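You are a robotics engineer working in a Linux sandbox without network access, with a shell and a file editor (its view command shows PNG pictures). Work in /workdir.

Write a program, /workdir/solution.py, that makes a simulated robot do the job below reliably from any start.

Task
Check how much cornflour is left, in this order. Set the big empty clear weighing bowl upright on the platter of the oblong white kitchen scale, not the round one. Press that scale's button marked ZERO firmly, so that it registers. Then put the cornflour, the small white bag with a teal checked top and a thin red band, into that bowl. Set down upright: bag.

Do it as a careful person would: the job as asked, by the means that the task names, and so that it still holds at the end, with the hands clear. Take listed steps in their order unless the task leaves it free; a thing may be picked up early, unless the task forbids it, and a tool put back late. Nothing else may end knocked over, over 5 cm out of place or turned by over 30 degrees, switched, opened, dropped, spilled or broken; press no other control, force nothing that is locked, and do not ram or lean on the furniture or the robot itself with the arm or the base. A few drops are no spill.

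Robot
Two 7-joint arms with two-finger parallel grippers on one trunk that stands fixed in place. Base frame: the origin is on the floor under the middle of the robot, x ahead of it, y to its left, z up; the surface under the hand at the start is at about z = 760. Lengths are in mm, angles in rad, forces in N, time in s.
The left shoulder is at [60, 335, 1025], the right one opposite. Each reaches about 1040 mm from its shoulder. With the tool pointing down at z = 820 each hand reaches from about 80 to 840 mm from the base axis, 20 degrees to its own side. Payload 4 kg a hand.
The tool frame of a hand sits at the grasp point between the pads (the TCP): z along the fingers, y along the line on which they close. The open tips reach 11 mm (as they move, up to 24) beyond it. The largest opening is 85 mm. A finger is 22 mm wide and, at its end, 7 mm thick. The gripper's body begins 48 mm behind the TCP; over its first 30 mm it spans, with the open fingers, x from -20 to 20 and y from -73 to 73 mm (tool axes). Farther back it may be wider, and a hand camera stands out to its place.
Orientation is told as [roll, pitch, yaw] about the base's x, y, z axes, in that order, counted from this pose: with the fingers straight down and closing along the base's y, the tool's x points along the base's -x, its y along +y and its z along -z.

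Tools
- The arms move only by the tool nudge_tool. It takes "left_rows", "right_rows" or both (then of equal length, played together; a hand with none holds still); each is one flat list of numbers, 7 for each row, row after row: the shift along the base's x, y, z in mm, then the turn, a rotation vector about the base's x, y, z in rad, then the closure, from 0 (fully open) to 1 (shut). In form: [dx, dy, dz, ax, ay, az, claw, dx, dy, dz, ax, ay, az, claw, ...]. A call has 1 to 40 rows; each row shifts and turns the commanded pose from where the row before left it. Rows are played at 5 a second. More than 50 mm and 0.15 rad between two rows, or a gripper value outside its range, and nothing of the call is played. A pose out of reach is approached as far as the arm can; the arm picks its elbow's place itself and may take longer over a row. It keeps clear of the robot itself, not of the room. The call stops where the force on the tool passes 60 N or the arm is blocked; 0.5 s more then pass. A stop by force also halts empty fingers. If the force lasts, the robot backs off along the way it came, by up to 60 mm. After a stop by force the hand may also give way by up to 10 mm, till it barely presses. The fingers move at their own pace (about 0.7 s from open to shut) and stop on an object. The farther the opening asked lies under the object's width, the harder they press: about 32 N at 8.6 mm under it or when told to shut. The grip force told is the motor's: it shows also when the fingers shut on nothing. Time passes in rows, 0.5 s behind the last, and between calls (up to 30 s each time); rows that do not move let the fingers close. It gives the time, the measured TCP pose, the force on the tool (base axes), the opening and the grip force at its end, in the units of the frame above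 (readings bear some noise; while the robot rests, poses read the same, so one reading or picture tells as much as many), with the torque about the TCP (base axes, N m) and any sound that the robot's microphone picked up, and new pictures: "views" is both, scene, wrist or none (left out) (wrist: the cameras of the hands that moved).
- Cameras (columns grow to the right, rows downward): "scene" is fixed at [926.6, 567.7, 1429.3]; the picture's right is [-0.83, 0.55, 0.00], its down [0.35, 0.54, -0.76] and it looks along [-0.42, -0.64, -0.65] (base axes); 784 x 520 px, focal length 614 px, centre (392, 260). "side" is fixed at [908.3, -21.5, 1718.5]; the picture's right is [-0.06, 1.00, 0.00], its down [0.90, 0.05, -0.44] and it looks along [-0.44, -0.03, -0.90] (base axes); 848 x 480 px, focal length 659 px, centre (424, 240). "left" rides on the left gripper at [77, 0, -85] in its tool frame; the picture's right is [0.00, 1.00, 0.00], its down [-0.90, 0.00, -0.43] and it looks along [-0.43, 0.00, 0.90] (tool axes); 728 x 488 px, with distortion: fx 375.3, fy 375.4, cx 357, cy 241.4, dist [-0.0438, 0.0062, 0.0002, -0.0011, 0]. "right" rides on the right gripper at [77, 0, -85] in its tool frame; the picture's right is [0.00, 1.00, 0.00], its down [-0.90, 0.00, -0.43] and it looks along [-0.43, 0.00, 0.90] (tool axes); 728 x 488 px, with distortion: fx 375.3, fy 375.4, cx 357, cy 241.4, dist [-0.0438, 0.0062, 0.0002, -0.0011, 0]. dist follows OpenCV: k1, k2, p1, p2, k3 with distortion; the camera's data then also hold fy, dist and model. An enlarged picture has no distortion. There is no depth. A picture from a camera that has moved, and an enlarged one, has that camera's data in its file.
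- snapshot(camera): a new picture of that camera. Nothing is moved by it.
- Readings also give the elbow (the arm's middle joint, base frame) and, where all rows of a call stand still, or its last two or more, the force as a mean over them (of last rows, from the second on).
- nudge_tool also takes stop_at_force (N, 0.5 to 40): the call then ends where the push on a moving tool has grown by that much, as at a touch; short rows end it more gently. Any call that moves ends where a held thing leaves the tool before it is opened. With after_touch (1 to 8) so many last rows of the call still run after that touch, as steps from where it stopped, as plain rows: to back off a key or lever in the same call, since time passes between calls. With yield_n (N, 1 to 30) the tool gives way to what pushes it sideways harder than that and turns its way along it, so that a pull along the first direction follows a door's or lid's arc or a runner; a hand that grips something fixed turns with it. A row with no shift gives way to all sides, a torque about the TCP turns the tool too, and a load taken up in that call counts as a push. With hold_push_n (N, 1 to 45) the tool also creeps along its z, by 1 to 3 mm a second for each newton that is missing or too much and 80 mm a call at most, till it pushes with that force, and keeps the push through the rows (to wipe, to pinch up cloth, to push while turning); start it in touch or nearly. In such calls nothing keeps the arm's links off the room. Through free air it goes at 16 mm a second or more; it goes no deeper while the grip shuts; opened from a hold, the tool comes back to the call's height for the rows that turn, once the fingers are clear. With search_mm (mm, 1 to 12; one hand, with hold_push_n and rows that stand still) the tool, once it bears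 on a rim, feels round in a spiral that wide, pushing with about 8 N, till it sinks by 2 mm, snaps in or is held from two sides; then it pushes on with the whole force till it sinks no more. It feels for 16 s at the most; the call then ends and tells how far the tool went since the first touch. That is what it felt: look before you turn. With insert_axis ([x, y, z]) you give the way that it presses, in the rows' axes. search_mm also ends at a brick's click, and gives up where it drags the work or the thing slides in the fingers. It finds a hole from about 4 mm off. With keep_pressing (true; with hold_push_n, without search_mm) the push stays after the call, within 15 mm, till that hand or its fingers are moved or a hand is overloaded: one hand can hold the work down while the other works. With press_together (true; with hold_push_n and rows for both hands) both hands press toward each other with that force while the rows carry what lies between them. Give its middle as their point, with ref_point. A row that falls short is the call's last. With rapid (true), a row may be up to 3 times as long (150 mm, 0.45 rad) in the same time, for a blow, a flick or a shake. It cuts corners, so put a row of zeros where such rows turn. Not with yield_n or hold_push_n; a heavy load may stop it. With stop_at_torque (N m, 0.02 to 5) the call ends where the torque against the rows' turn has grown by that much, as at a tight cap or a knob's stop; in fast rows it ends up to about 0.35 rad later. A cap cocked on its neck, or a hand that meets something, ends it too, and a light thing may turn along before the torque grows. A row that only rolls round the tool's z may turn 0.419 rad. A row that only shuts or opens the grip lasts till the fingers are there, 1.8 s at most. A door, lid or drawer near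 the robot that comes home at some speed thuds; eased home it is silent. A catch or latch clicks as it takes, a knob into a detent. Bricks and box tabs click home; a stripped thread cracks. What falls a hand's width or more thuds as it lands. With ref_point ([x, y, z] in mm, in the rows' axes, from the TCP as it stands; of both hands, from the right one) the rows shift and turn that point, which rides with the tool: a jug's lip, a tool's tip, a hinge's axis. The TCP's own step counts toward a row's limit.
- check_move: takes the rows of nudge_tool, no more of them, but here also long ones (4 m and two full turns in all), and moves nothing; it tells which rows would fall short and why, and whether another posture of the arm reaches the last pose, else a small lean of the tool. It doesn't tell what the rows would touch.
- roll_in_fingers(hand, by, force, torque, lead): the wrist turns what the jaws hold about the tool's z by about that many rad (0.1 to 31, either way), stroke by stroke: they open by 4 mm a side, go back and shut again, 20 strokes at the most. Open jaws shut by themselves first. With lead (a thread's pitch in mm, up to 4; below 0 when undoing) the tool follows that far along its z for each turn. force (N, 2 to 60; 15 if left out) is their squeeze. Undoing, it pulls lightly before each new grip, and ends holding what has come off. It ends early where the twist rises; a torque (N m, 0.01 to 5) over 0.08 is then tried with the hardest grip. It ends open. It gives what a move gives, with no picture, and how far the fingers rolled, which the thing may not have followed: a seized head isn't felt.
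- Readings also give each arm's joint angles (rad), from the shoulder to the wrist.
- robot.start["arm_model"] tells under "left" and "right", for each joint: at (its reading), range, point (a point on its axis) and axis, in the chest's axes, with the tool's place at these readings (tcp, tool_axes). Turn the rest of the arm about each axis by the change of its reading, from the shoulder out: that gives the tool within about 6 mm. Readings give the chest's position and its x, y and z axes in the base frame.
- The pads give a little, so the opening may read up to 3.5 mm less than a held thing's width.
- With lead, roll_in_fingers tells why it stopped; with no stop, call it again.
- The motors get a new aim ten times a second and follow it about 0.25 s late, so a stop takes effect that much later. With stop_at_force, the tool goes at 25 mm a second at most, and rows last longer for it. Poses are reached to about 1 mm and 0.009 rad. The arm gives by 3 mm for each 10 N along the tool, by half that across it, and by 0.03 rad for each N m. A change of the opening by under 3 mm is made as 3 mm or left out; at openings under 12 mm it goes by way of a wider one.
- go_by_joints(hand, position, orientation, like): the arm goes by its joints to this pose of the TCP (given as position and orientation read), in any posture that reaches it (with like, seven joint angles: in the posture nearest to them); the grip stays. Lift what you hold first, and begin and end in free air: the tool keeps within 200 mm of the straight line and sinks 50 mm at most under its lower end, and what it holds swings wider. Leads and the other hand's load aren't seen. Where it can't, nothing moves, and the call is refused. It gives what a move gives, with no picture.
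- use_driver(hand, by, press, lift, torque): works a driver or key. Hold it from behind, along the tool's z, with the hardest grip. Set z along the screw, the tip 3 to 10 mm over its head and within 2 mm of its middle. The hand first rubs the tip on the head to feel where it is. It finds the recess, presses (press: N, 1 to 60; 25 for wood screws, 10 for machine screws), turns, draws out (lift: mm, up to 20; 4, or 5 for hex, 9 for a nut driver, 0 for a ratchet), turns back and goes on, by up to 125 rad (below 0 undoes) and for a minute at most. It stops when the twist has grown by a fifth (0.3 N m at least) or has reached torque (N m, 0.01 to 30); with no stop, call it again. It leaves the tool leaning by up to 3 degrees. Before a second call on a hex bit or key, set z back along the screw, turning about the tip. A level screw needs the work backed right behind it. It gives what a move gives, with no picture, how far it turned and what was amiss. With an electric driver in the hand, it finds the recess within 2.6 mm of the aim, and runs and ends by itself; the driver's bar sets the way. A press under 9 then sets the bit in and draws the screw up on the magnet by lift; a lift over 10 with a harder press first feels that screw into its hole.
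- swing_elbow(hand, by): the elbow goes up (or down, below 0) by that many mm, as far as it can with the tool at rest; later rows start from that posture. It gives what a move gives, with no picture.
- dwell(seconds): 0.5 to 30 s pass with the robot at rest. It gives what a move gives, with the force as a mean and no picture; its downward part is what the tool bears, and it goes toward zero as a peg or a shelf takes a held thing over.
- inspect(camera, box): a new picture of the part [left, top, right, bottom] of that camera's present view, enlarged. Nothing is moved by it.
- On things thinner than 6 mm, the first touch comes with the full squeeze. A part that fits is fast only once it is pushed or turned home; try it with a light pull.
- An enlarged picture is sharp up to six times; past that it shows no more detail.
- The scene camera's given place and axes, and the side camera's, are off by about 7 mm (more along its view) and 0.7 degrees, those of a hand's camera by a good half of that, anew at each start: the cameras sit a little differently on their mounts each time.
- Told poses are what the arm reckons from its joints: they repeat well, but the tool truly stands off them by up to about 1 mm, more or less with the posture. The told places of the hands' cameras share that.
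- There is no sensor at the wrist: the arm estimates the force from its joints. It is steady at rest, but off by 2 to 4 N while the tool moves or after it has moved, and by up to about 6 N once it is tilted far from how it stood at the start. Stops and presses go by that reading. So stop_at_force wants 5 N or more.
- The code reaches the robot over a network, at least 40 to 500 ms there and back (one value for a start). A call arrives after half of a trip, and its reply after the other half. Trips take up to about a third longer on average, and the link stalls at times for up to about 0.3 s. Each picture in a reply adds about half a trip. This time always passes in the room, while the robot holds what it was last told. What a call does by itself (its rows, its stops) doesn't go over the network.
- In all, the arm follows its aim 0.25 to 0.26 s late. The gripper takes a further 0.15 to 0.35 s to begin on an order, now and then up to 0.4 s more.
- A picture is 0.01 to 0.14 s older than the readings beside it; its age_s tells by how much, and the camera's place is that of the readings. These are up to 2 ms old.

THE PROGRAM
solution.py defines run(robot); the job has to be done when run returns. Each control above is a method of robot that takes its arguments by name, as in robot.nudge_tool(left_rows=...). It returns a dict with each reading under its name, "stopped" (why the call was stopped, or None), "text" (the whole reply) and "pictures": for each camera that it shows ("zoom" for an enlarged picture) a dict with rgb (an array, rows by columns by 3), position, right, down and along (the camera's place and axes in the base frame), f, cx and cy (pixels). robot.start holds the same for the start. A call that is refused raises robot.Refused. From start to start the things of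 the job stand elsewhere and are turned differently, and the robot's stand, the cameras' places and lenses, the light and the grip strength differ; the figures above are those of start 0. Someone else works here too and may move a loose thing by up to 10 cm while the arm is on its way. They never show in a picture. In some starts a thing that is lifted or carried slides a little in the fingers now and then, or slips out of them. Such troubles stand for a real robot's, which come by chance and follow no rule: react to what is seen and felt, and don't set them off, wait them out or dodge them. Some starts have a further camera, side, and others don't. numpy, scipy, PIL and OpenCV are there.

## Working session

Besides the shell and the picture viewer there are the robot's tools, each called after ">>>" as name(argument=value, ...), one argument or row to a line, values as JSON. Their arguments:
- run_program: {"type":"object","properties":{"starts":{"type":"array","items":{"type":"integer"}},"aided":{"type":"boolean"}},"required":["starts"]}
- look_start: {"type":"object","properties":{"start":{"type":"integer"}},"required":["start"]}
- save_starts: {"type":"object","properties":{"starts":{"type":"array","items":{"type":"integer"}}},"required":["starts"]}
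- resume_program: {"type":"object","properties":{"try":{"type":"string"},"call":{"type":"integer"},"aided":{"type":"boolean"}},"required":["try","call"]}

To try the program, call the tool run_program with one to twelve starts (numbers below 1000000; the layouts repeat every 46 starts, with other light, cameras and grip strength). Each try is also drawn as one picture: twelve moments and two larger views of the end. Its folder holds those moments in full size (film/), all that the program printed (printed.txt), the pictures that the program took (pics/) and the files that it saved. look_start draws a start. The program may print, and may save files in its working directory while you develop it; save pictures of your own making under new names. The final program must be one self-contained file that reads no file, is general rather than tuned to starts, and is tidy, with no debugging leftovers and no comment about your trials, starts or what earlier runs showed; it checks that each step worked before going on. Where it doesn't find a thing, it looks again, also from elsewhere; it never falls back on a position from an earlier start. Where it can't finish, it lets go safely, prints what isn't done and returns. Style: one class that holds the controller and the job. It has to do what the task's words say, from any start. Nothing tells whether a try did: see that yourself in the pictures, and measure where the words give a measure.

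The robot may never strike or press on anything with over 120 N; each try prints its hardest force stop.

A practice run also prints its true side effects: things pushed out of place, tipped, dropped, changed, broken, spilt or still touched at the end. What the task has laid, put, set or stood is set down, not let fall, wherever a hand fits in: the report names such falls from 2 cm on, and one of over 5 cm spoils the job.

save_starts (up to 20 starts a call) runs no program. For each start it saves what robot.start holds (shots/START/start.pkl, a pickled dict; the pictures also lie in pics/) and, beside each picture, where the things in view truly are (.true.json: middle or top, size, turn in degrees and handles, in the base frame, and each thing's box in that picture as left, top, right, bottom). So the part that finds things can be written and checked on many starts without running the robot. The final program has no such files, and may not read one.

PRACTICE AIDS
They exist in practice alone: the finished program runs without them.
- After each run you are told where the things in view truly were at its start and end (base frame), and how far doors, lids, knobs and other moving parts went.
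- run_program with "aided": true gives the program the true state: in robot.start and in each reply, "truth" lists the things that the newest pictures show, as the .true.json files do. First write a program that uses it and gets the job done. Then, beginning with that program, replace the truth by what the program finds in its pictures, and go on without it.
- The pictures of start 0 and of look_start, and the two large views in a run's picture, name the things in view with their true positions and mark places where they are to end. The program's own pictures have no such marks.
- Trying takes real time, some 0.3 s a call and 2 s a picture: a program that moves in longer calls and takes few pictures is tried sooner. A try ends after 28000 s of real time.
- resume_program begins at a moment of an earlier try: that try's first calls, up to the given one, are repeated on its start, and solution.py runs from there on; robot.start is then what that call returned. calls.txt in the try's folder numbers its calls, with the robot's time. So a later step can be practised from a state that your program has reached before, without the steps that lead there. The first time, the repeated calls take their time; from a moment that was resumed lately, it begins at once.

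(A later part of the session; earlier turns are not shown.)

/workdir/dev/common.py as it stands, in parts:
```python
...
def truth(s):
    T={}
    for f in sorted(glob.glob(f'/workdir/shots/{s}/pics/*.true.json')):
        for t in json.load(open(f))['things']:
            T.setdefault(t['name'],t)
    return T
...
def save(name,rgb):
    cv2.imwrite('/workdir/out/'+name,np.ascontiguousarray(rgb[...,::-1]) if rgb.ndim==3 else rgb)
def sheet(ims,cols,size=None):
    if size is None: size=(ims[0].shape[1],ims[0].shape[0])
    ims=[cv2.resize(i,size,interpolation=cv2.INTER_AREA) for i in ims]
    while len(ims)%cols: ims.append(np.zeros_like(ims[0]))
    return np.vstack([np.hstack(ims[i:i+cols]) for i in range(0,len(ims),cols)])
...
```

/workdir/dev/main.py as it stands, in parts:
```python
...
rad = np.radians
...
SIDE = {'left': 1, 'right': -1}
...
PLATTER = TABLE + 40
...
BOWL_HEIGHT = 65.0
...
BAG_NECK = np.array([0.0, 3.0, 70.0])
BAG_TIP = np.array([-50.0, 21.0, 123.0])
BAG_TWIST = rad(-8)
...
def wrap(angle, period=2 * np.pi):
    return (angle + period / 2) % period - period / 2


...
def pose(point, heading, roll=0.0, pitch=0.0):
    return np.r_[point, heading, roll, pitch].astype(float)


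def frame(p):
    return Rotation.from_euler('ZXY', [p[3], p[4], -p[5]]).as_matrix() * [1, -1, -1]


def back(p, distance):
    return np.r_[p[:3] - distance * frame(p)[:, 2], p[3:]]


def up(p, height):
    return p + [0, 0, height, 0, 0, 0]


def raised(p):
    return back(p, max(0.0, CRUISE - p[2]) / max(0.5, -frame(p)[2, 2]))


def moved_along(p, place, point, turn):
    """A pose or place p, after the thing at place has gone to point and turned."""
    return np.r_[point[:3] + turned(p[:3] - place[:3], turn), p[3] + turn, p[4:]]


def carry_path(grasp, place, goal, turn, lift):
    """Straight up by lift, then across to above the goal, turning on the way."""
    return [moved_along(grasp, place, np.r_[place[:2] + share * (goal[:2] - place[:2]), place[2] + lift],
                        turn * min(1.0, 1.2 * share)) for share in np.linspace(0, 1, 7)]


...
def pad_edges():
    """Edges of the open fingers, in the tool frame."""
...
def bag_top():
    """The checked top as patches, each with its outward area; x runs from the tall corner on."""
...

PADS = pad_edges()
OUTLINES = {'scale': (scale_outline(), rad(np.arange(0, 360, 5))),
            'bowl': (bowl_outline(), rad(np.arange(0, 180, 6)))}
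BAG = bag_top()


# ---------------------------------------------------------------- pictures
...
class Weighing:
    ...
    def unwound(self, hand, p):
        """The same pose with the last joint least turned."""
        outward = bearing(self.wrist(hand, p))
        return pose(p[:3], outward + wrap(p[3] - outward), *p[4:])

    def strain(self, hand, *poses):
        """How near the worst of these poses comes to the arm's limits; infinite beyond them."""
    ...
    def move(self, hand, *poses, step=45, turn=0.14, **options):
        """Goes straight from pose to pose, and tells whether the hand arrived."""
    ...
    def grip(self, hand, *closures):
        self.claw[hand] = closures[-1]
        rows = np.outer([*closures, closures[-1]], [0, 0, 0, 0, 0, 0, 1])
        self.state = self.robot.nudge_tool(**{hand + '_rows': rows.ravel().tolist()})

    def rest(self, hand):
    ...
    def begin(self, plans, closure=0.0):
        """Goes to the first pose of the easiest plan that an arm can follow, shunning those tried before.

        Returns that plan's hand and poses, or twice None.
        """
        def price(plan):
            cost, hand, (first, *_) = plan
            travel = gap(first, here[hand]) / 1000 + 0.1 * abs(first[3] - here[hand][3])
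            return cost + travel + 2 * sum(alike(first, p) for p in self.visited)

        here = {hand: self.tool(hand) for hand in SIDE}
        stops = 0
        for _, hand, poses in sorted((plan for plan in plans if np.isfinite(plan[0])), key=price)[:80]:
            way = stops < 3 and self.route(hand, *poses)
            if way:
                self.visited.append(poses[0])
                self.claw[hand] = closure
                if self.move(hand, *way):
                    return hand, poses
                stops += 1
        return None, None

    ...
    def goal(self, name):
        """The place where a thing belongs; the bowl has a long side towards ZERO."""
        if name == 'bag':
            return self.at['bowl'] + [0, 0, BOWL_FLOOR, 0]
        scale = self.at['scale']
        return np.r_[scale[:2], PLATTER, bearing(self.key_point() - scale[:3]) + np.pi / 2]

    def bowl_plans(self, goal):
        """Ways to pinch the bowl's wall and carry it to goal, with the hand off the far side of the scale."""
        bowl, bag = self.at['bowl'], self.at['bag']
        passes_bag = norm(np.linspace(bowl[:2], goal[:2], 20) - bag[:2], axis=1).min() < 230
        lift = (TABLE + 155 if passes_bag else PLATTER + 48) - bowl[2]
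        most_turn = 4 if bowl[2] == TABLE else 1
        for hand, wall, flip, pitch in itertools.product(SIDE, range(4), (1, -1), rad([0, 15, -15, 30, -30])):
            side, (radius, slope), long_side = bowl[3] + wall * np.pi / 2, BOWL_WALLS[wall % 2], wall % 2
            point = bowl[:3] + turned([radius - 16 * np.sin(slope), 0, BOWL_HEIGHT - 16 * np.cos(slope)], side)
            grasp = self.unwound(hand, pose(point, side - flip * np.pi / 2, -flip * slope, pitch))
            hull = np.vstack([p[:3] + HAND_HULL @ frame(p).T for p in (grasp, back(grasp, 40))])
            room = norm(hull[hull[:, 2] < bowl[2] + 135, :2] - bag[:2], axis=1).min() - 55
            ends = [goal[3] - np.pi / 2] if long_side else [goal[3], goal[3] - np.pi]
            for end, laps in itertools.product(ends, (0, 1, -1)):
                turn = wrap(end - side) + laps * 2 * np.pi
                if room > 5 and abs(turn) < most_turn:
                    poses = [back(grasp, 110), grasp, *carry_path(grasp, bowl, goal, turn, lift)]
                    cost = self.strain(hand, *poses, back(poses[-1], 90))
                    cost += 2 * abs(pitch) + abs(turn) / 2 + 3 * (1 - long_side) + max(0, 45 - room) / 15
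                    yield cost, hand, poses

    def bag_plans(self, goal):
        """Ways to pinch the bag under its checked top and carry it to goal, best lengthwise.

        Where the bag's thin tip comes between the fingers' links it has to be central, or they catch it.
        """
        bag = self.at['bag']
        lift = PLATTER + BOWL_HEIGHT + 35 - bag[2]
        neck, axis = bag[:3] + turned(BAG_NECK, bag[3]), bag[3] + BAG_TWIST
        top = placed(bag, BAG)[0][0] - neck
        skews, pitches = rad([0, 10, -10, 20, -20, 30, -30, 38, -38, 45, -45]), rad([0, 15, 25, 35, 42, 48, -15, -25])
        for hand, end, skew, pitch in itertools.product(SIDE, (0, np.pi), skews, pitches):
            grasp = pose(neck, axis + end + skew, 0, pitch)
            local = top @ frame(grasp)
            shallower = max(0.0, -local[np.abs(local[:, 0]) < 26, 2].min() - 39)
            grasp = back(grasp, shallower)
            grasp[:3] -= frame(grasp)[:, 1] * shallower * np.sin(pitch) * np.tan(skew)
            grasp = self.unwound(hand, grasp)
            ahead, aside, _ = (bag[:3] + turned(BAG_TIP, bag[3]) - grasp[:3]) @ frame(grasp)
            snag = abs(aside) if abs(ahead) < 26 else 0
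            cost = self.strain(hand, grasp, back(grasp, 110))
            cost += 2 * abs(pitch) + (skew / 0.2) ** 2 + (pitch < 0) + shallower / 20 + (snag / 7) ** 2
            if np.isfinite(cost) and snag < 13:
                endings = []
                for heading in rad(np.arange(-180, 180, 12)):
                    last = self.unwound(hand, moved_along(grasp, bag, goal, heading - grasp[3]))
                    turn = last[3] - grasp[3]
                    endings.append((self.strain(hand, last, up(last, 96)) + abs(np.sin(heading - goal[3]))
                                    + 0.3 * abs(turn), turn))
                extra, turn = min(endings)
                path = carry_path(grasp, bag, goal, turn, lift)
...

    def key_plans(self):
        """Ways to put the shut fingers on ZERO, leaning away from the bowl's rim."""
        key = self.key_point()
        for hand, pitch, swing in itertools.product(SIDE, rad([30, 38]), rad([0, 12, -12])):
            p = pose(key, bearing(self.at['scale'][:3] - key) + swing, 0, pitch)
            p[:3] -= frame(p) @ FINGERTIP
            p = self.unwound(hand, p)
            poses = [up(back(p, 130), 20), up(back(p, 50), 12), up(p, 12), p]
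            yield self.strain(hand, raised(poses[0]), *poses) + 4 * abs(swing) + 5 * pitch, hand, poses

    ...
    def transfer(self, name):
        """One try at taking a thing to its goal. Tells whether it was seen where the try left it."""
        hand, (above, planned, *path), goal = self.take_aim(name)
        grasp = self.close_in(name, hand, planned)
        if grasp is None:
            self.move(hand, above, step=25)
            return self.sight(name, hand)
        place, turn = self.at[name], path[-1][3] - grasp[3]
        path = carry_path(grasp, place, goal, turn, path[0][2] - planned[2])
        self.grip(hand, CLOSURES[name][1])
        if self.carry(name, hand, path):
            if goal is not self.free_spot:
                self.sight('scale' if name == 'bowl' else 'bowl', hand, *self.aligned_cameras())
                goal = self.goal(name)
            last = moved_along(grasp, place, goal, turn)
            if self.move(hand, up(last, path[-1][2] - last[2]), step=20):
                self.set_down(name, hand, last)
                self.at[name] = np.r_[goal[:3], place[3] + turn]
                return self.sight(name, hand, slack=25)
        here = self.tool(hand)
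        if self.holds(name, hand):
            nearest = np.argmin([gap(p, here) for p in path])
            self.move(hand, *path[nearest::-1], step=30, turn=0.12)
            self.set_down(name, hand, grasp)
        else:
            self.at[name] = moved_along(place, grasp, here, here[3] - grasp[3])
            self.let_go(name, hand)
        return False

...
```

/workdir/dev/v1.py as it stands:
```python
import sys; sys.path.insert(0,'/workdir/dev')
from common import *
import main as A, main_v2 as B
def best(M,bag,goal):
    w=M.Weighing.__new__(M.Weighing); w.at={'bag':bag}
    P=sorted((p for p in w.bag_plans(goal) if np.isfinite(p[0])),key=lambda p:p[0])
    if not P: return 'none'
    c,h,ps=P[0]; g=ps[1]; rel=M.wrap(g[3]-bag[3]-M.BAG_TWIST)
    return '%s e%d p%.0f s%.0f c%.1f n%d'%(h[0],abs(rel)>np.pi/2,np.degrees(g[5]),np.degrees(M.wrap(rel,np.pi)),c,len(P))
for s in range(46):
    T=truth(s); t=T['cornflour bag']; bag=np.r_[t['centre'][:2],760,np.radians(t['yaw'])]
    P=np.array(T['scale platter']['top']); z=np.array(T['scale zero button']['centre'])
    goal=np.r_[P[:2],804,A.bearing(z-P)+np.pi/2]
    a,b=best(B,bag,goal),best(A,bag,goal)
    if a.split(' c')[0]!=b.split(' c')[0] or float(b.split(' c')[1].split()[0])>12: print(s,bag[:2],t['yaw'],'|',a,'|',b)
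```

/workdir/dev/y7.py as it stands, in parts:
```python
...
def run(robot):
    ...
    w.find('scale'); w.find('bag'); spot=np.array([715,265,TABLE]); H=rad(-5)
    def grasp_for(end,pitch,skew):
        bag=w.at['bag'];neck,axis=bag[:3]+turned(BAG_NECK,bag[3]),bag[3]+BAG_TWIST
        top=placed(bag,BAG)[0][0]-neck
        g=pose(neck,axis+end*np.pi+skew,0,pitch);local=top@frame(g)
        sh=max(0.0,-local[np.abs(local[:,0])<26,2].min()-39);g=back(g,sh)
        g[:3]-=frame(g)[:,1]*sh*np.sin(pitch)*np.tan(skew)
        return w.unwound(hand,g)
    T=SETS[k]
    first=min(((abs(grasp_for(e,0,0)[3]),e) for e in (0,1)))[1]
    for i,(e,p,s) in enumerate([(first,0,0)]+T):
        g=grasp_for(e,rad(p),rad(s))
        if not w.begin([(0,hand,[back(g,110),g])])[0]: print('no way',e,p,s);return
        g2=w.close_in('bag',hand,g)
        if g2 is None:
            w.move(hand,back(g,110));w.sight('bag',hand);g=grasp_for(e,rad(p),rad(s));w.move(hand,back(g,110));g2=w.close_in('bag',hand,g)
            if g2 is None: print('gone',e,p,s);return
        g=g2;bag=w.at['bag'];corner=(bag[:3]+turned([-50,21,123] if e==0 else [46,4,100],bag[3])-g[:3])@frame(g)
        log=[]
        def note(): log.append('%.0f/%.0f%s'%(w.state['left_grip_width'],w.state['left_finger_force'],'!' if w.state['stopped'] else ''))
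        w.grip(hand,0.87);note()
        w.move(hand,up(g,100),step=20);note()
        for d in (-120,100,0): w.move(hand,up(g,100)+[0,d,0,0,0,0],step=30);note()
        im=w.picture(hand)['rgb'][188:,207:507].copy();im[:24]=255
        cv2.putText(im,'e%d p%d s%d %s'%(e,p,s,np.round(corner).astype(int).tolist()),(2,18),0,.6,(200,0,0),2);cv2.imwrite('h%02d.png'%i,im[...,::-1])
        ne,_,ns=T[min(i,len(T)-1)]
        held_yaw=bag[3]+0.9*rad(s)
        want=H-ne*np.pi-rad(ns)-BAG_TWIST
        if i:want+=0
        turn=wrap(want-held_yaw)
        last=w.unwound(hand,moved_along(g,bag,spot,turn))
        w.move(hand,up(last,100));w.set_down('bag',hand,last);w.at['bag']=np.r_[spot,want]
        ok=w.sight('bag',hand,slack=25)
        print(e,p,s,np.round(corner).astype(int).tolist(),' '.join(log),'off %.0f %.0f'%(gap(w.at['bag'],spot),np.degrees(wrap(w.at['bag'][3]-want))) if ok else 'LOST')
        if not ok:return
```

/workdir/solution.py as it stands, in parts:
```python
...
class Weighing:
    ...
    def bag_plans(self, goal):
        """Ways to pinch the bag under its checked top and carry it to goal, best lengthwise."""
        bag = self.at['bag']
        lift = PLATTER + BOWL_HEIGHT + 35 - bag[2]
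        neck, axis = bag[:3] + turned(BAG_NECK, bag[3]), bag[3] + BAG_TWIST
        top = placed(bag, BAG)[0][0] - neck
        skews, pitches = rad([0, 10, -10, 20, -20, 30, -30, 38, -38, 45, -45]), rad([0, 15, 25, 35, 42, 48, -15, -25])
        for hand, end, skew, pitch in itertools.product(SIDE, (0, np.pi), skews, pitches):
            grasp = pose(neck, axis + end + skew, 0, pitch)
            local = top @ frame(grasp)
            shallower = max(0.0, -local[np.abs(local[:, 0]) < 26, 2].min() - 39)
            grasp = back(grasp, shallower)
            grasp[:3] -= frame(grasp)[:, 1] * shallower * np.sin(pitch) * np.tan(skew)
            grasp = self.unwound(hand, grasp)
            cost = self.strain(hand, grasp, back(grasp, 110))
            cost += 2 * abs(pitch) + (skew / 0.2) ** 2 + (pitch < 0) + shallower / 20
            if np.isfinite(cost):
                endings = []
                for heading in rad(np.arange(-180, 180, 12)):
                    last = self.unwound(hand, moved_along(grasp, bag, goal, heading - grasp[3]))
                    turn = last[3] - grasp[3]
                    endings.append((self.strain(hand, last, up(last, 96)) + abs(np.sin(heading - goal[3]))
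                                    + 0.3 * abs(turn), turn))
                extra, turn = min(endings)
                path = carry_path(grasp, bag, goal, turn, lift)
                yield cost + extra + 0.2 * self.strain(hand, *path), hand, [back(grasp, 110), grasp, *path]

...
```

```bash
cd /workdir; python3 - <<'E'
s=open('dev/main.py').read()
s=s.replace("(snag / 7) ** 2","(snag / 8) ** 4").replace("if np.isfinite(cost) and snag < 13:","if np.isfinite(cost):")
s=s.replace("Where the bag's thin tip comes between the fingers' links it has to be central, or they catch it.","Where the bag's thin tip comes between the fingers' links it should be central, or they may catch it.")
open('dev/main.py','w').write(s)
E
cat > dev/v3.py <<'E'
import sys; sys.path.insert(0,'/workdir/dev')
exec(open('/workdir/dev/v1.py').read().split('for s in range')[0])
for s in (22,30,34,5,4,13):
    T=truth(s); t=T['cornflour bag']; P=np.array(T['scale platter']['top']); goal=np.r_[P[:2],804,0.26]
    for dx in (0,8,30,70):
        print(s,dx,[best(A,np.r_[t['centre'][0]+dx,t['centre'][1],760,np.radians(t['yaw']+dy)],goal).split(' c')[0][2:] for dy in (-15,-8,0,8,15)])
E
python3 dev/v3.py; python3 - <<'E'
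import sys; sys.path.insert(0,'/workdir/dev')
from common import *
print([ (s,*map(int,truth(s)['cornflour bag']['centre'][:2]),int(truth(s)['cornflour bag']['yaw'])) for s in range(46)])
E
```

```text
22 0 ['e1 p48 s-30', 'e1 p48 s-30', 'e1 p48 s-38', 'ne', 'ne']
22 8 ['e1 p48 s-30', 'e1 p48 s-38', 'e1 p48 s-45', 'ne', 'ne']
22 30 ['ne', 'ne', 'ne', 'ne', 'ne']
22 70 ['ne', 'ne', 'ne', 'ne', 'ne']
30 0 ['e1 p48 s-30', 'e1 p48 s-30', 'e1 p48 s-38', 'e1 p48 s-45', 'e0 p48 s45']
30 8 ['e1 p48 s-30', 'e1 p48 s-38', 'e1 p48 s-45', 'ne', 'e0 p48 s45']
30 30 ['e1 p48 s-38', 'e1 p48 s-38', 'ne', 'ne', 'ne']
30 70 ['ne', 'ne', 'ne', 'ne', 'ne']
34 0 ['e1 p48 s-20', 'e1 p48 s-30', 'e1 p48 s-38', 'e1 p48 s-45', 'ne']
34 8 ['e1 p48 s-30', 'e1 p48 s-30', 'e1 p48 s-38', 'ne', 'ne']
34 30 ['e1 p48 s-38', 'e1 p48 s-38', 'ne', 'ne', 'ne']
34 70 ['ne', 'ne', 'ne', 'ne', 'ne']
5 0 ['e1 p48 s-10', 'e1 p48 s-20', 'e1 p48 s-30', 'e1 p48 s-38', 'e1 p48 s-45']
5 8 ['e1 p48 s-20', 'e1 p48 s-20', 'e1 p48 s-30', 'e1 p48 s-38', 'e1 p48 s-45']
5 30 ['e1 p48 s-20', 'e1 p48 s-30', 'e1 p48 s-38', 'e1 p48 s-45', 'e1 p48 s-45']
5 70 ['e1 p48 s-30', 'e1 p48 s-38', 'e1 p48 s-45', 'e0 p48 s30', 'e0 p48 s20']
4 0 ['e0 p48 s10', 'e0 p48 s0', 'e0 p48 s-10', 'e0 p48 s-10', 'e0 p48 s-10']
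4 8 ['e0 p48 s10', 'e0 p48 s0', 'e0 p48 s-10', 'e0 p48 s-10', 'e0 p48 s-10']
4 30 ['e0 p48 s10', 'e0 p48 s10', 'e0 p48 s0', 'e0 p48 s-10', 'e0 p48 s-10']
4 70 ['e0 p48 s20', 'e0 p48 s20', 'e0 p48 s10', 'e0 p48 s0', 'e0 p48 s-10']
13 0 ['e0 p48 s0', 'e0 p48 s-10', 'e0 p48 s-10', 'e0 p42 s-10', 'e0 p42 s-10']
13 8 ['e0 p48 s0', 'e0 p48 s0', 'e0 p48 s-10', 'e0 p42 s-10', 'e0 p42 s-10']
13 30 ['e0 p48 s10', 'e0 p48 s0', 'e0 p48 s-10', 'e0 p48 s-10', 'e0 p42 s-10']
13 70 ['e0 p48 s20', 'e0 p48 s10', 'e0 p48 s0', 'e0 p48 s-10', 'e0 p48 s-10']
[(0, 712, 244, -117), (1, 892, 373, -118), (2, 723, 380, 138), (3, 876, 286, 115), (4, 851, 321, -40), (5, 809, 417, -73), (6, 709, 260, 123), (7, 281, 860, 76), (8, 229, 884, -132), (9, 703, 401, 126), (10, 942, 397, 59), (11, 731, 367, -179), (12, 381, 768, 133), (13, 854, 327, -35), (14, 882, 449, -149), (15, 785, 259, 98), (16, 383, 320, -10), (17, 890, 467, -110), (18, 839, 278, -115), (19, 906, 274, -107), (20, 322, 706, -121), (21, 301, 848, 104), (22, 964, 434, -103), (23, 792, 335, -120), (24, 422, 556, -70), (25, 766, 374, 43), (26, 385, 297, -32), (27, 796, 326, 74), (28, 307, 792, 129), (29, 739, 330, -140), (30, 905, 419, -84), (31, 810, 369, 32), (32, 803, 251, 160), (33, 796, 320, 149), (34, 929, 408, -93), (35, 335, 907, -64), (36, 769, 395, -109), (37, 853, 533, 66), (38, 925, 411, 37), (39, 755, 307, -124), (40, 333, 314, 101), (41, 824, 385, 128), (42, 784, 460, -121), (43, 687, 192, -145), (44, 273, 875, -79), (45, 952, 437, -128)]
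```

```bash
cd /workdir; cp dev/main.py dev/main_v2.py; python3 - <<'E'
s=open('dev/main.py').read()
def rep(a,b):
    global s
    assert s.count(a)==1,a
    s=s.replace(a,b)
rep('''def carry_path(grasp, place, goal, turn, lift):
    """Straight up by lift, then across to above the goal, turning on the way."""
    return [moved_along(grasp, place, np.r_[place[:2] + share * (goal[:2] - place[:2]), place[2] + lift],
                        turn * min(1.0, 1.2 * share)) for share in np.linspace(0, 1, 7)]
''','''def carry_path(grasp, place, goal, turn, roll, lift):
    """Straight up by lift, then across to above the goal, turning and coming to roll on the way."""
    path = []
    for share in np.linspace(0, 1, 7):
        point = np.r_[place[:2] + share * (goal[:2] - place[:2]), place[2] + lift]
        path.append(rolled(moved_along(grasp, place, point, turn * min(1.0, 1.2 * share)),
                           grasp[4] + share * (roll - grasp[4])))
    return path
''')
rep('''def raised(p):''','''def rolled(p, roll):
    return pose(p[:3], p[3], roll, p[5])


def raised(p):''')
rep('''PADS = pad_edges()
''','''def bag_grasps():
    """Costs and poses of pinches under the checked top, in the bag's own frame.

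    They stay shallow enough for the palm to clear the top.
    Where the bag's thin tip comes between the fingers' links it should be central, or they may catch it.
    """
    skews = rad([0, 10, -10, 20, -20, 30, -30, 38, -38, 45, -45])
    for end, skew, pitch in itertools.product((0, np.pi), skews, rad([0, 15, 25, 35, 42, 48, -15, -25])):
        level = pose(BAG_NECK, BAG_TWIST + end + skew, 0, pitch)
        top = (BAG[:, 0] - BAG_NECK) @ frame(level)
        shallower = max(0.0, -top[np.abs(top[:, 0]) < 26, 2].min() - 39)
        level = back(level, shallower)
        level[:3] -= frame(level)[:, 1] * shallower * np.sin(pitch) * np.tan(skew)
        cost = 2 * abs(pitch) + (pitch < 0) + (skew / 0.2) ** 2 + shallower / 20
        for roll in rad([0, 12, -12, 24, -24]):
            grasp = rolled(level, roll)
            ahead, aside, _ = (BAG_TIP - grasp[:3]) @ frame(grasp)
            yield cost + (roll / 0.11) ** 2 + (abs(ahead) < 26) * (aside / 8) ** 4, grasp


PADS = pad_edges()
''')
rep("BAG = bag_top()\n","BAG = bag_top()\nBAG_GRASPS = sorted(bag_grasps(), key=lambda entry: entry[0])\n")
a=s.index('    def bag_plans(self, goal):'); b=s.index('    def key_plans(self):')
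s=s[:a]+'''    def bag_plans(self, goal):
        """Ways to pinch the bag and carry it to goal, to stand it there level and best lengthwise."""
        bag = self.at['bag']
        lift = PLATTER + BOWL_HEIGHT + 35 - bag[2]
        for (cost, own), hand in itertools.product(BAG_GRASPS, SIDE):
            grasp = self.unwound(hand, moved_along(own, np.zeros(4), bag, bag[3]))
            cost += self.strain(hand, grasp, back(grasp, 110))
            if np.isfinite(cost):
                endings = []
                for heading in rad(np.arange(-180, 180, 12)):
                    last = self.unwound(hand, moved_along(rolled(grasp, 0), bag, goal, heading - grasp[3]))
                    turn = last[3] - grasp[3]
                    endings.append((self.strain(hand, last, up(last, 96)) + abs(np.sin(heading - goal[3]))
                                    + 0.3 * abs(turn), turn))
                extra, turn = min(endings)
                path = carry_path(grasp, bag, goal, turn, 0, lift)
                yield cost + extra + 0.2 * self.strain(hand, *path), hand, [back(grasp, 110), grasp, *path]

'''+s[b:]
rep("*carry_path(grasp, bowl, goal, turn, lift)]","*carry_path(grasp, bowl, goal, turn, grasp[4], lift)]")
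rep('''        place, turn = self.at[name], path[-1][3] - grasp[3]
        path = carry_path(grasp, place, goal, turn, path[0][2] - planned[2])
''','''        place, turn, roll = self.at[name], path[-1][3] - grasp[3], path[-1][4]
        path = carry_path(grasp, place, goal, turn, roll, path[0][2] - planned[2])
''')
rep("            last = moved_along(grasp, place, goal, turn)\n","            last = rolled(moved_along(grasp, place, goal, turn), roll)\n")
rep('''        for _, hand, poses in sorted((plan for plan in plans if np.isfinite(plan[0])), key=price)[:80]:
''','''        feasible = itertools.islice((plan for plan in plans if np.isfinite(plan[0])), 150)
        for _, hand, poses in sorted(feasible, key=price)[:80]:
''')
open('dev/main.py','w').write(s)
v=open('dev/v1.py').read()
v=v.replace("P=sorted((p for p in w.bag_plans(goal) if np.isfinite(p[0])),key=lambda p:p[0])","P=sorted(M.itertools.islice((p for p in w.bag_plans(goal) if np.isfinite(p[0])),150),key=lambda p:p[0])")
v=v.replace("s%.0f c%.1f","s%.0f r%.0f c%.1f").replace("np.degrees(M.wrap(rel,np.pi)),c","round(np.degrees(M.wrap(rel,np.pi))),np.degrees(g[4]),c")
open('dev/v1.py','w').write(v)
E
time python3 dev/v1.py; python3 dev/v3.py
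```

```text
5 [809. 417.] -73.0 | l e1 p48 s-30 r0 c10.5 n19 | l e1 p48 s-20 r-12 c10.4 n95
16 [383. 320.] -10.0 | r e1 p42 s-30 r0 c9.8 n39 | r e0 p15 s0 r12 c6.2 n150
19 [906. 274.] -107.0 | l e1 p48 s-30 r0 c11.6 n3 | l e1 p48 s-20 r-12 c11.4 n21
22 [964. 434.] -103.0 | l e1 p48 s-38 r0 c15.5 n2 | l e1 p48 s-30 r-12 c14.6 n15
30 [905. 419.] -84.0 | l e1 p48 s-38 r0 c15.4 n3 | l e1 p48 s-30 r-12 c14.5 n30
34 [929. 408.] -93.0 | l e1 p48 s-38 r0 c16.5 n2 | l e1 p48 s-30 r-12 c15.5 n10
22 0 ['e1 p48 s-10 r-12', 'e1 p48 s-20 r-12', 'e1 p48 s-30 r-12', 'e1 p48 s-38 r-12', 'e1 p48 s-45 r-12']
22 8 ['e1 p48 s-20 r-12', 'e1 p48 s-20 r-12', 'e1 p48 s-30 r-12', 'e1 p48 s-38 r-12', 'e1 p48 s-45 r-12']
22 30 ['e1 p48 s-30 r-12', 'e1 p48 s-38 r-12', 'e1 p48 s-45 r-12', 'e1 p48 s-38 r-24', 'e1 p48 s-45 r-24']
22 70 ['ne', 'ne', 'ne', 'ne', 'ne']
30 0 ['e1 p48 s-10 r-12', 'e1 p48 s-20 r-12', 'e1 p48 s-30 r-12', 'e1 p48 s-38 r-12', 'e1 p48 s-45 r-12']
30 8 ['e1 p48 s-20 r-12', 'e1 p48 s-20 r-12', 'e1 p48 s-30 r-12', 'e1 p48 s-38 r-12', 'e1 p48 s-45 r-12']
30 30 ['e1 p48 s-20 r-12', 'e1 p48 s-30 r-12', 'e1 p48 s-38 r-12', 'e1 p48 s-45 r-12', 'e1 p48 s-38 r-24']
30 70 ['e1 p48 s-38 r-12', 'e1 p48 s-45 r-12', 'e1 p48 s-38 r-24', 'e1 p48 s-45 r-24', 'e0 p48 s38 r24']
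34 0 ['e1 p48 s-20 r0', 'e1 p48 s-20 r-12', 'e1 p48 s-30 r-12', 'e1 p48 s-38 r-12', 'e1 p48 s-45 r-12']
34 8 ['e1 p48 s-20 r-12', 'e1 p48 s-20 r-12', 'e1 p48 s-30 r-12', 'e1 p48 s-38 r-12', 'e1 p48 s-45 r-12']
34 30 ['e1 p48 s-20 r-12', 'e1 p48 s-30 r-12', 'e1 p48 s-38 r-12', 'e1 p48 s-45 r-12', 'e1 p48 s-38 r-24']
34 70 ['e1 p48 s-45 r-12', 'e1 p48 s-30 r-24', 'e1 p48 s-38 r-24', 'e1 p48 s-45 r-24', 'ne']
5 0 ['e1 p48 s-10 r0', 'e1 p48 s-20 r0', 'e1 p48 s-20 r-12', 'e1 p35 s-20 r-12', 'e1 p42 s-30 r-12']
5 8 ['e1 p48 s-20 r0', 'e1 p48 s-20 r0', 'e1 p48 s-20 r-12', 'e1 p48 s-30 r-12', 'e1 p42 s-30 r-12']
5 30 ['e1 p48 s-20 r0', 'e1 p48 s-20 r-12', 'e1 p42 s-20 r-12', 'e1 p48 s-30 r-12', 'e1 p48 s-38 r-12']
5 70 ['e1 p48 s-20 r-12', 'e1 p48 s-30 r-12', 'e1 p48 s-30 r-12', 'e1 p48 s-38 r-12', 'e1 p48 s-45 r-12']
4 0 ['e0 p48 s-10 r12', 'e0 p48 s0 r0', 'e0 p48 s-10 r0', 'e0 p48 s-10 r0', 'e0 p48 s-10 r0']
4 8 ['e0 p48 s20 r-12', 'e0 p48 s0 r0', 'e0 p48 s-10 r0', 'e0 p48 s-10 r0', 'e0 p48 s-10 r0']
4 30 ['e0 p48 s20 r-12', 'e0 p48 s-10 r12', 'e0 p48 s0 r0', 'e0 p48 s-10 r0', 'e0 p48 s-10 r0']
4 70 ['e0 p48 s38 r-24', 'e0 p48 s30 r-24', 'e0 p48 s20 r-12', 'e0 p48 s0 r0', 'e0 p48 s-10 r0']
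13 0 ['e0 p48 s0 r0', 'e0 p48 s-10 r0', 'e0 p48 s-10 r0', 'e0 p42 s-10 r0', 'e0 p42 s-10 r0']
13 8 ['e0 p48 s0 r0', 'e0 p48 s0 r0', 'e0 p48 s-10 r0', 'e0 p42 s-10 r0', 'e0 p42 s-10 r0']
13 30 ['e0 p48 s20 r-12', 'e0 p48 s0 r0', 'e0 p48 s-10 r0', 'e0 p48 s-10 r0', 'e0 p42 s-10 r0']
13 70 ['e0 p48 s38 r-24', 'e0 p48 s20 r-12', 'e0 p48 s0 r0', 'e0 p48 s-10 r0', 'e0 p48 s-10 r0']
real	0m52.551s
user	0m52.113s
sys	0m0.100s
```

```bash
cd /workdir; python3 - <<'E'
s=open('dev/main.py').read()
def rep(a,b):
    global s
    assert s.count(a)==1,a
    s=s.replace(a,b)
rep('''        feasible = itertools.islice((plan for plan in plans if np.isfinite(plan[0])), 150)
        for _, hand, poses in sorted(feasible, key=price)[:80]:
''','''        for _, hand, poses in sorted((plan for plan in plans if np.isfinite(plan[0])), key=price)[:80]:
''')
a=s.index('    def bag_plans(self, goal):'); b=s.index('    def key_plans(self):')
s=s[:a]+'''    def bag_ending(self, hand, grasp, goal):
        """The cost and the turn of the easiest way to stand the held bag at goal, best lengthwise."""
        endings = []
        for heading in rad(np.arange(-180, 180, 12)):
            last = self.unwound(hand, moved_along(rolled(grasp, 0), self.at['bag'], goal, heading - grasp[3]))
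            turn = last[3] - grasp[3]
            cost = self.strain(hand, last, up(last, 96)) + abs(np.sin(heading - goal[3])) + 0.3 * abs(turn)
            endings.append((cost, turn))
        return min(endings)

    def bag_plans(self, goal):
        """Ways to carry the bag to goal, with the best hundred grasps that allow it."""
        bag, plans = self.at['bag'], []
        lift = PLATTER + BOWL_HEIGHT + 35 - bag[2]
        for (cost, own), hand in itertools.product(BAG_GRASPS, SIDE):
            grasp = self.unwound(hand, moved_along(own, np.zeros(4), bag, bag[3]))
            cost += self.strain(hand, grasp, back(grasp, 110))
            if np.isfinite(cost):
                extra, turn = self.bag_ending(hand, grasp, goal)
                path = carry_path(grasp, bag, goal, turn, 0, lift)
                cost += extra + 0.2 * self.strain(hand, *path)
            if np.isfinite(cost):
                plans.append((cost, hand, [back(grasp, 110), grasp, *path]))
            if len(plans) == 100:
                break
        return plans

'''+s[b:]
open('dev/main.py','w').write(s)
y=open('dev/y7.py').read()
a=y.index('SETS=');b=y.index('def run')
y=y[:a]+'''SETS=[[(1,48,-30,-12),(1,48,-20,-12),(1,48,-38,-12),(1,48,-45,-12),(1,48,-38,-24),(1,48,-45,-24),(1,48,30,12),(1,48,38,24),(1,35,-20,-12),(1,0,0,24),(1,0,0,-24)],
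[(0,15,0,12),(0,48,-10,12),(0,48,-30,-12),(0,48,-38,-24),(0,0,0,24),(0,0,0,-24),(0,48,20,-12),(0,48,20,-12),(0,48,30,-24),(0,48,38,-24),(0,48,38,24)]]
'''+y[b:]
y=y.replace("def grasp_for(end,pitch,skew):","def grasp_for(end,pitch,skew,roll=0):").replace("return w.unwound(hand,g)","return w.unwound(hand,rolled(g,roll))")
y=y.replace("for i,(e,p,s) in enumerate([(first,0,0)]+T):","for i,(e,p,s,r) in enumerate([(first,0,0,0)]+T):").replace("grasp_for(e,rad(p),rad(s))","grasp_for(e,rad(p),rad(s),rad(r))")
y=y.replace("w.move(hand,up(g,100),step=20);note()","w.move(hand,up(g,100),step=20);note();g=rolled(g,0)")
y=y.replace("ne,_,ns=","ne,_,ns,_=").replace("'e%d p%d s%d %s'%(e,p,s,","'e%d p%d s%d r%d %s'%(e,p,s,r,").replace("(2,18),0,.6,(200,0,0),2)","(2,18),0,.5,(200,0,0),1)").replace("print(e,p,s,np","print(e,p,s,r,np")
open('dev/y8.py','w').write(y)
E
(cat dev/main.py dev/y8.py; echo "K=0") > solution.py; time python3 -c "import solution"
```

```text
real	0m0.579s
user	0m0.666s
sys	0m0.066s
```

>>> run_program(
  starts=[0,46],
  aided=true,
)

```text
start 0: the program ran to its end; ended at 370 s after 232 calls; force stops 0; side effects: none; picture: runs/031_start0/film.png
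truly, at the start (base frame, mm): weighing bowl middle [590.0, 69.0, 793.0], turned 134.0 degrees; scale platter top [700.0, -321.0, 800.0], turned -135.0 degrees; scale zero button middle [675.0, -220.0, 787.0], slid to -0.0 (shut 0.0, open 2.0); cornflour bag middle [712.0, 244.0, 822.0], turned -117.0 degrees; scale bowl top [590.0, 69.0, 764.0], turned 134.0 degrees; kitchen scale middle [707.0, -288.0, 780.0], turned 171.0 degrees; scale power button middle [761.0, -233.0, 787.0], slid to -0.0 (shut 0.0, open 2.0); round scale tare button middle [756.0, -410.0, 782.0], slid to -0.0 (shut 0.0, open 2.0); spatula middle [821.0, -146.0, 766.0], turned -48.0 degrees; round scale power button middle [782.0, -410.0, 782.0], slid to -0.0 (shut 0.0, open 2.0)
truly, at the end (base frame, mm): weighing bowl middle [590.0, 69.0, 793.0], turned 134.0 degrees; scale platter top [700.0, -321.0, 800.0], turned -135.0 degrees; scale zero button middle [675.0, -220.0, 787.0], slid to -0.0 (shut 0.0, open 2.0); cornflour bag middle [721.0, 258.0, 822.0]; scale bowl top [590.0, 69.0, 764.0], turned 134.0 degrees; dough ball middle [998.0, 130.0, 773.0]; dough ball middle [973.0, 80.0, 773.0]; dough ball middle [1030.0, 94.0, 774.0]; dough ball middle [1005.0, 52.0, 774.0]; dough piece middle [940.0, -51.0, 770.0]; tray of dough balls middle [1090.0, 148.0, 774.0], turned -132.0 degrees; dough ball middle [1062.0, 66.0, 772.0]; dough ball middle [1040.0, 22.0, 773.0]; dough piece middle [902.0, -95.0, 772.0]; work tray middle [903.0, -98.0, 774.0], turned -131.0 degrees; dough piece middle [898.0, -115.0, 773.0]
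truly, parts that move: scale zero button slides from 0 (shut) to 2 (open) mm: -0 at the start, -0 to -0 on the way, -0 at the end; scale power button slides from 0 (shut) to 2 (open) mm: -0 at the start, -0 to -0 on the way, -0 at the end; round scale tare button slides from 0 (shut) to 2 (open) mm: -0 at the start, -0 to -0 on the way, -0 at the end; round scale power button slides from 0 (shut) to 2 (open) mm: -0 at the start, -0 to -0 on the way, -0 at the end
1 0 0 0 [-45, 7, -30] 16/18 16/15 15/15 15/14 15/13 off 7 6
1 48 -30 -12 [-6, 31, -36] 15/14 15/13 15/13 14/12 14/13 off 12 2
1 48 -20 -12 [-8, 24, -37] 14/14 14/13 14/13 14/13 14/12 off 5 5
1 48 -38 -12 [-4, 37, -35] 40/2! 15/13 15/12 15/13 15/13 off 10 3
1 48 -45 -12 [-2, 43, -34] 16/15 16/15 16/15 16/14 16/14 off 13 -1
1 48 -38 -24 [-10, 40, -30] 15/14 15/13 15/14 15/14 15/14 off 5 4
1 48 -45 -24 [-9, 46, -28] 16/14! 16/15 16/14 16/14 16/14 off 5 -4
1 48 30 12 [-9, -16, -39] 14/11 14/12 14/11 14/10 14/9 off 8 8
1 48 38 24 [-11, -25, -35] 14/12 14/10 14/9 14/10 14/9 off 9 9
1 35 -20 -12 [-18, 26, -37] 14/14 14/13 14/13 14/14 14/14 off 3 -1
1 0 0 24 [-45, -5, -30] 15/14 14/11 14/11 14/12 14/10 off 9 0
gone 1 0 0

start 46: the program ran to its end; ended at 152 s after 86 calls; force stops 0; side effects: none; picture: runs/031_start46/film.png
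truly, at the start (base frame, mm): weighing bowl middle [590.0, 69.0, 793.0], turned 134.0 degrees; scale platter top [700.0, -321.0, 800.0], turned -135.0 degrees; scale zero button middle [675.0, -220.0, 787.0], slid to -0.0 (shut 0.0, open 2.0); cornflour bag middle [712.0, 244.0, 822.0], turned -117.0 degrees; scale bowl top [590.0, 69.0, 764.0], turned 134.0 degrees; kitchen scale middle [707.0, -288.0, 780.0], turned 171.0 degrees; scale power button middle [761.0, -233.0, 787.0], slid to -0.0 (shut 0.0, open 2.0)
truly, at the end (base frame, mm): weighing bowl middle [590.0, 69.0, 793.0], turned 134.0 degrees; scale platter top [700.0, -321.0, 800.0], turned -135.0 degrees; scale zero button middle [675.0, -220.0, 787.0], slid to -0.0 (shut 0.0, open 2.0); cornflour bag middle [718.0, 261.0, 822.0]; scale bowl top [590.0, 69.0, 764.0], turned 134.0 degrees; dough ball middle [973.0, 80.0, 773.0]; dough ball middle [998.0, 130.0, 773.0]; dough ball middle [1005.0, 52.0, 774.0]; dough piece middle [940.0, -51.0, 770.0]; dough ball middle [1030.0, 94.0, 774.0]; dough piece middle [902.0, -95.0, 772.0]; work tray middle [903.0, -98.0, 774.0], turned -131.0 degrees; dough piece middle [898.0, -115.0, 773.0]; spatula middle [821.0, -146.0, 766.0], turned -48.0 degrees; dough ball middle [1065.0, 130.0, 772.0]
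truly, parts that move: scale zero button slides from 0 (shut) to 2 (open) mm: -0 at the start, -0 to -0 on the way, -0 at the end; scale power button slides from 0 (shut) to 2 (open) mm: -0 at the start, -0 to -0 on the way, -0 at the end; round scale tare button slides from 0 (shut) to 2 (open) mm: -0 at the start, -0 to -0 on the way, -0 at the end; round scale power button slides from 0 (shut) to 2 (open) mm: -0 at the start, -0 to -0 on the way, -0 at the end
1 0 0 0 [-45, 7, -30] 18/16 16/14 16/14 16/12 16/12 off 6 2
0 15 0 12 [-37, -19, -49] 14/11 14/11 14/10 14/10 14/10 off 4 5
0 48 -10 12 [2, -12, -40] 14/11 14/11 14/11 14/10 14/12 off 13 8
0 48 -30 -12 [5, 9, -40] 15/11 15/12 14/11 14/10 14/11 off 12 11
no way 0 48 -38
```

```bash
cd /workdir; python3 - <<'E'
s=open('dev/main.py').read()
def rep(a,b):
    global s
    assert s.count(a)==1,a
    s=s.replace(a,b)
rep('''        self.claw[hand] = closures[-1]
        rows = np.outer([*closures, closures[-1]], [0, 0, 0, 0, 0, 0, 1])
        self.state = self.robot.nudge_tool(**{hand + '_rows': rows.ravel().tolist()})
''','''        """Goes through these closures and repeats the last, as a thing that turns in the jaws may end a call."""
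        self.claw[hand] = closures[-1]
        for stages in (closures, closures[-1:]):
            rows = np.outer(stages, [0, 0, 0, 0, 0, 0, 1])
            self.state = self.robot.nudge_tool(**{hand + '_rows': rows.ravel().tolist()})
''')
open('dev/main.py','w').write(s)
y=open('dev/y8.py').read()
a=y.index('SETS=');b=y.index('def run')
y=y[:a]+'''SETS=[[(0,48,20,-12),(0,48,20,-12),(0,48,20,-12),(0,48,30,-24),(0,48,38,-24),(0,48,10,-12),(0,48,0,12),(0,48,38,24)],
[(0,48,0,0),(0,48,-10,0),(0,42,-10,0),(0,48,0,0),(0,48,20,-12),(0,48,20,-12),(0,0,0,24),(0,0,0,-12),(0,15,0,-12),(0,15,0,12)]]
'''+y[b:]
open('dev/y8.py','w').write(y)
E
(cat dev/main.py dev/y8.py; echo "K=0") > solution.py
```

```text
(no output)
```

>>> run_program(
  starts=[0,46],
  aided=true,
)

```text
start 0: the program ran to its end; ended at 178 s after 114 calls; force stops 0; side effects: none; picture: runs/032_start0/film.png
truly, at the start (base frame, mm): weighing bowl middle [590.0, 69.0, 793.0], turned 134.0 degrees; scale platter top [700.0, -321.0, 800.0], turned -135.0 degrees; scale zero button middle [675.0, -220.0, 787.0], slid to -0.0 (shut 0.0, open 2.0); cornflour bag middle [712.0, 244.0, 822.0], turned -117.0 degrees; scale bowl top [590.0, 69.0, 764.0], turned 134.0 degrees; kitchen scale middle [707.0, -288.0, 780.0], turned 171.0 degrees; scale power button middle [761.0, -233.0, 787.0], slid to -0.0 (shut 0.0, open 2.0); round scale tare button middle [756.0, -410.0, 782.0], slid to -0.0 (shut 0.0, open 2.0); spatula middle [821.0, -146.0, 766.0], turned -48.0 degrees; round scale power button middle [782.0, -410.0, 782.0], slid to -0.0 (shut 0.0, open 2.0)
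truly, at the end (base frame, mm): weighing bowl middle [590.0, 69.0, 793.0], turned 134.0 degrees; scale platter top [700.0, -321.0, 800.0], turned -135.0 degrees; scale zero button middle [675.0, -220.0, 787.0], slid to -0.0 (shut 0.0, open 2.0); cornflour bag middle [717.0, 298.0, 823.0]; scale bowl top [590.0, 69.0, 764.0], turned 134.0 degrees; dough ball middle [998.0, 130.0, 773.0]; dough ball middle [973.0, 80.0, 773.0]
truly, parts that move: scale zero button slides from 0 (shut) to 2 (open) mm: -0 at the start, -0 to -0 on the way, -0 at the end; scale power button slides from 0 (shut) to 2 (open) mm: -0 at the start, -0 to -0 on the way, -0 at the end; round scale tare button slides from 0 (shut) to 2 (open) mm: -0 at the start, -0 to -0 on the way, -0 at the end; round scale power button slides from 0 (shut) to 2 (open) mm: -0 at the start, -0 to -0 on the way, -0 at the end
1 0 0 0 [-45, 7, -30] 16/16 15/14 15/14 15/14 15/13 off 5 7
0 48 20 -12 [12, -13, -43] 19/22 14/9 14/8 14/10 14/10 off 14 3
0 48 20 -12 [12, -13, -43] 19/22 16/14 16/14 16/15 16/14 off 55 -3
0 48 20 -12 [12, -13, -43] 15/14 15/14 15/14 15/14 15/14 off 15 3
0 48 30 -24 [18, -8, -45] 15/11 14/12 14/12 14/12 14/13 LOST

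start 46: the program ran to its end; ended at 359 s after 239 calls; force stops 0; side effects: none; picture: runs/032_start46/film.png
truly, at the start (base frame, mm): weighing bowl middle [590.0, 69.0, 793.0], turned 134.0 degrees; scale platter top [700.0, -321.0, 800.0], turned -135.0 degrees; scale zero button middle [675.0, -220.0, 787.0], slid to -0.0 (shut 0.0, open 2.0); cornflour bag middle [712.0, 244.0, 822.0], turned -117.0 degrees; scale bowl top [590.0, 69.0, 764.0], turned 134.0 degrees; kitchen scale middle [707.0, -288.0, 780.0], turned 171.0 degrees; scale power button middle [761.0, -233.0, 787.0], slid to -0.0 (shut 0.0, open 2.0)
truly, at the end (base frame, mm): weighing bowl middle [590.0, 69.0, 793.0], turned 134.0 degrees; scale platter top [700.0, -321.0, 800.0], turned -135.0 degrees; scale zero button middle [675.0, -220.0, 787.0], slid to -0.0 (shut 0.0, open 2.0); cornflour bag middle [709.0, 271.0, 823.0]; scale bowl top [590.0, 69.0, 764.0], turned 134.0 degrees; dough piece middle [940.0, -51.0, 770.0]
truly, parts that move: scale zero button slides from 0 (shut) to 2 (open) mm: -0 at the start, -0 to -0 on the way, -0 at the end; scale power button slides from 0 (shut) to 2 (open) mm: -0 at the start, -0 to -0 on the way, -0 at the end; round scale tare button slides from 0 (shut) to 2 (open) mm: -0 at the start, -0 to -0 on the way, -0 at the end; round scale power button slides from 0 (shut) to 2 (open) mm: -0 at the start, -0 to -0 on the way, -0 at the end
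1 0 0 0 [-45, 7, -30] 18/16 16/14 16/13 16/12 16/12 off 5 6
0 48 0 0 [5, -11, -41] 14/9 14/9 14/10 14/9 14/9 off 3 3
0 48 -10 0 [4, -6, -41] 14/10 14/9 14/9 14/10 14/9 off 2 1
0 42 -10 0 [-4, -6, -41] 13/9 13/9 13/9 13/9 13/10 off 2 3
0 48 0 0 [5, -11, -41] 14/10 14/10 14/10 14/10 14/10 off 5 -0
0 48 20 -12 [12, -13, -43] 25/18 24/18 19/15 14/9 14/9 off 14 0
0 48 20 -12 [12, -13, -43] 23/15 22/17 18/17 18/16 24/16 off 6 0
0 0 0 24 [-52, -31, -44] 15/13 15/13 15/12 14/11 14/12 off 2 9
0 0 0 -12 [-52, 0, -54] 16/12 16/13 16/12 16/12 16/12 off 3 6
0 15 0 -12 [-36, -2, -54] 14/9 13/8 14/9 14/9 14/9 off 4 8
0 15 0 12 [-37, -19, -49] 14/10 13/9 13/9 13/9 13/9 off 2 11
```

```bash
cd /workdir; python3 - <<'E'
import sys; sys.path.insert(0,'/workdir/dev')
from common import *
fs=[f'/workdir/runs/032_start0/h0{i}.png' for i in (1,2,3,4)]+[f'/workdir/runs/032_start46/h0{i}.png' for i in (1,2,5,6)]
save('u9.png',sheet([cv2.resize(cv2.imread(f)[...,::-1],(400,400),interpolation=cv2.INTER_CUBIC) for f in fs],4))
E
```

```text
(no output)
```

View /workdir/out/u9.png

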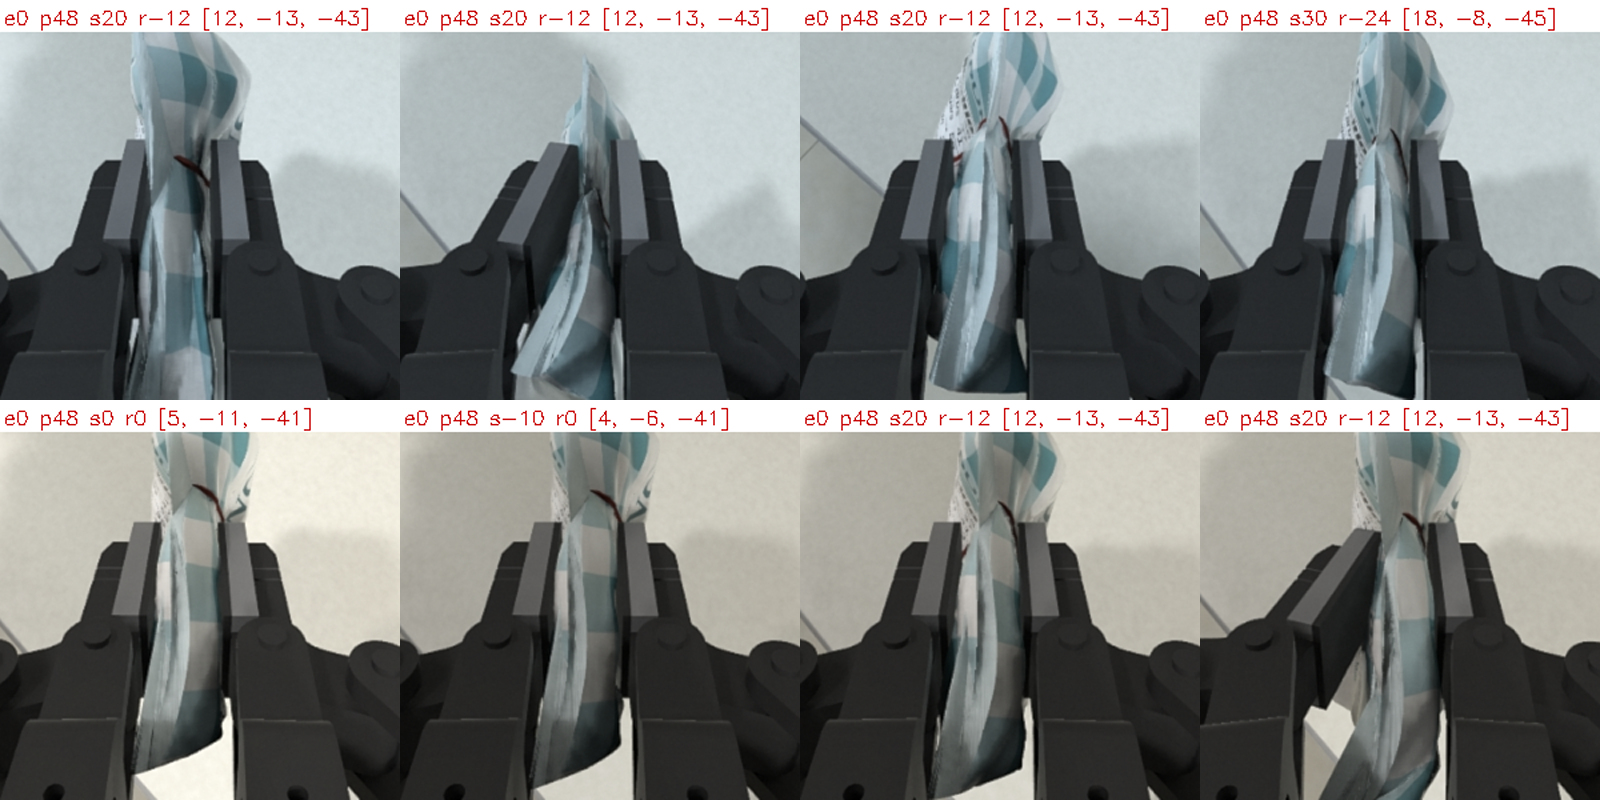

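```bash
cd /workdir; python3 - <<'E'
s=open('dev/main.py').read()
def rep(a,b):
    global s
    assert s.count(a)==1,a
    s=s.replace(a,b)
rep('''            grasp = rolled(level, roll)
            ahead, aside, _ = (BAG_TIP - grasp[:3]) @ frame(grasp)
            yield cost + (roll / 0.11) ** 2 + (abs(ahead) < 26) * (aside / 8) ** 4, grasp
''','''            grasp = rolled(level, roll)
            tips = [(BAG_TIP - p[:3]) @ frame(p) for p in (level, grasp)]
            snag = max(abs(aside) * (abs(ahead) < 26) for ahead, aside, _ in tips)
            yield cost + (roll / 0.11) ** 2 + (snag / 8) ** 4, grasp
''')
open('dev/main.py','w').write(s)
E
cat dev/main.py dev/dbg.py > solution.py
```

```text
(no output)
```

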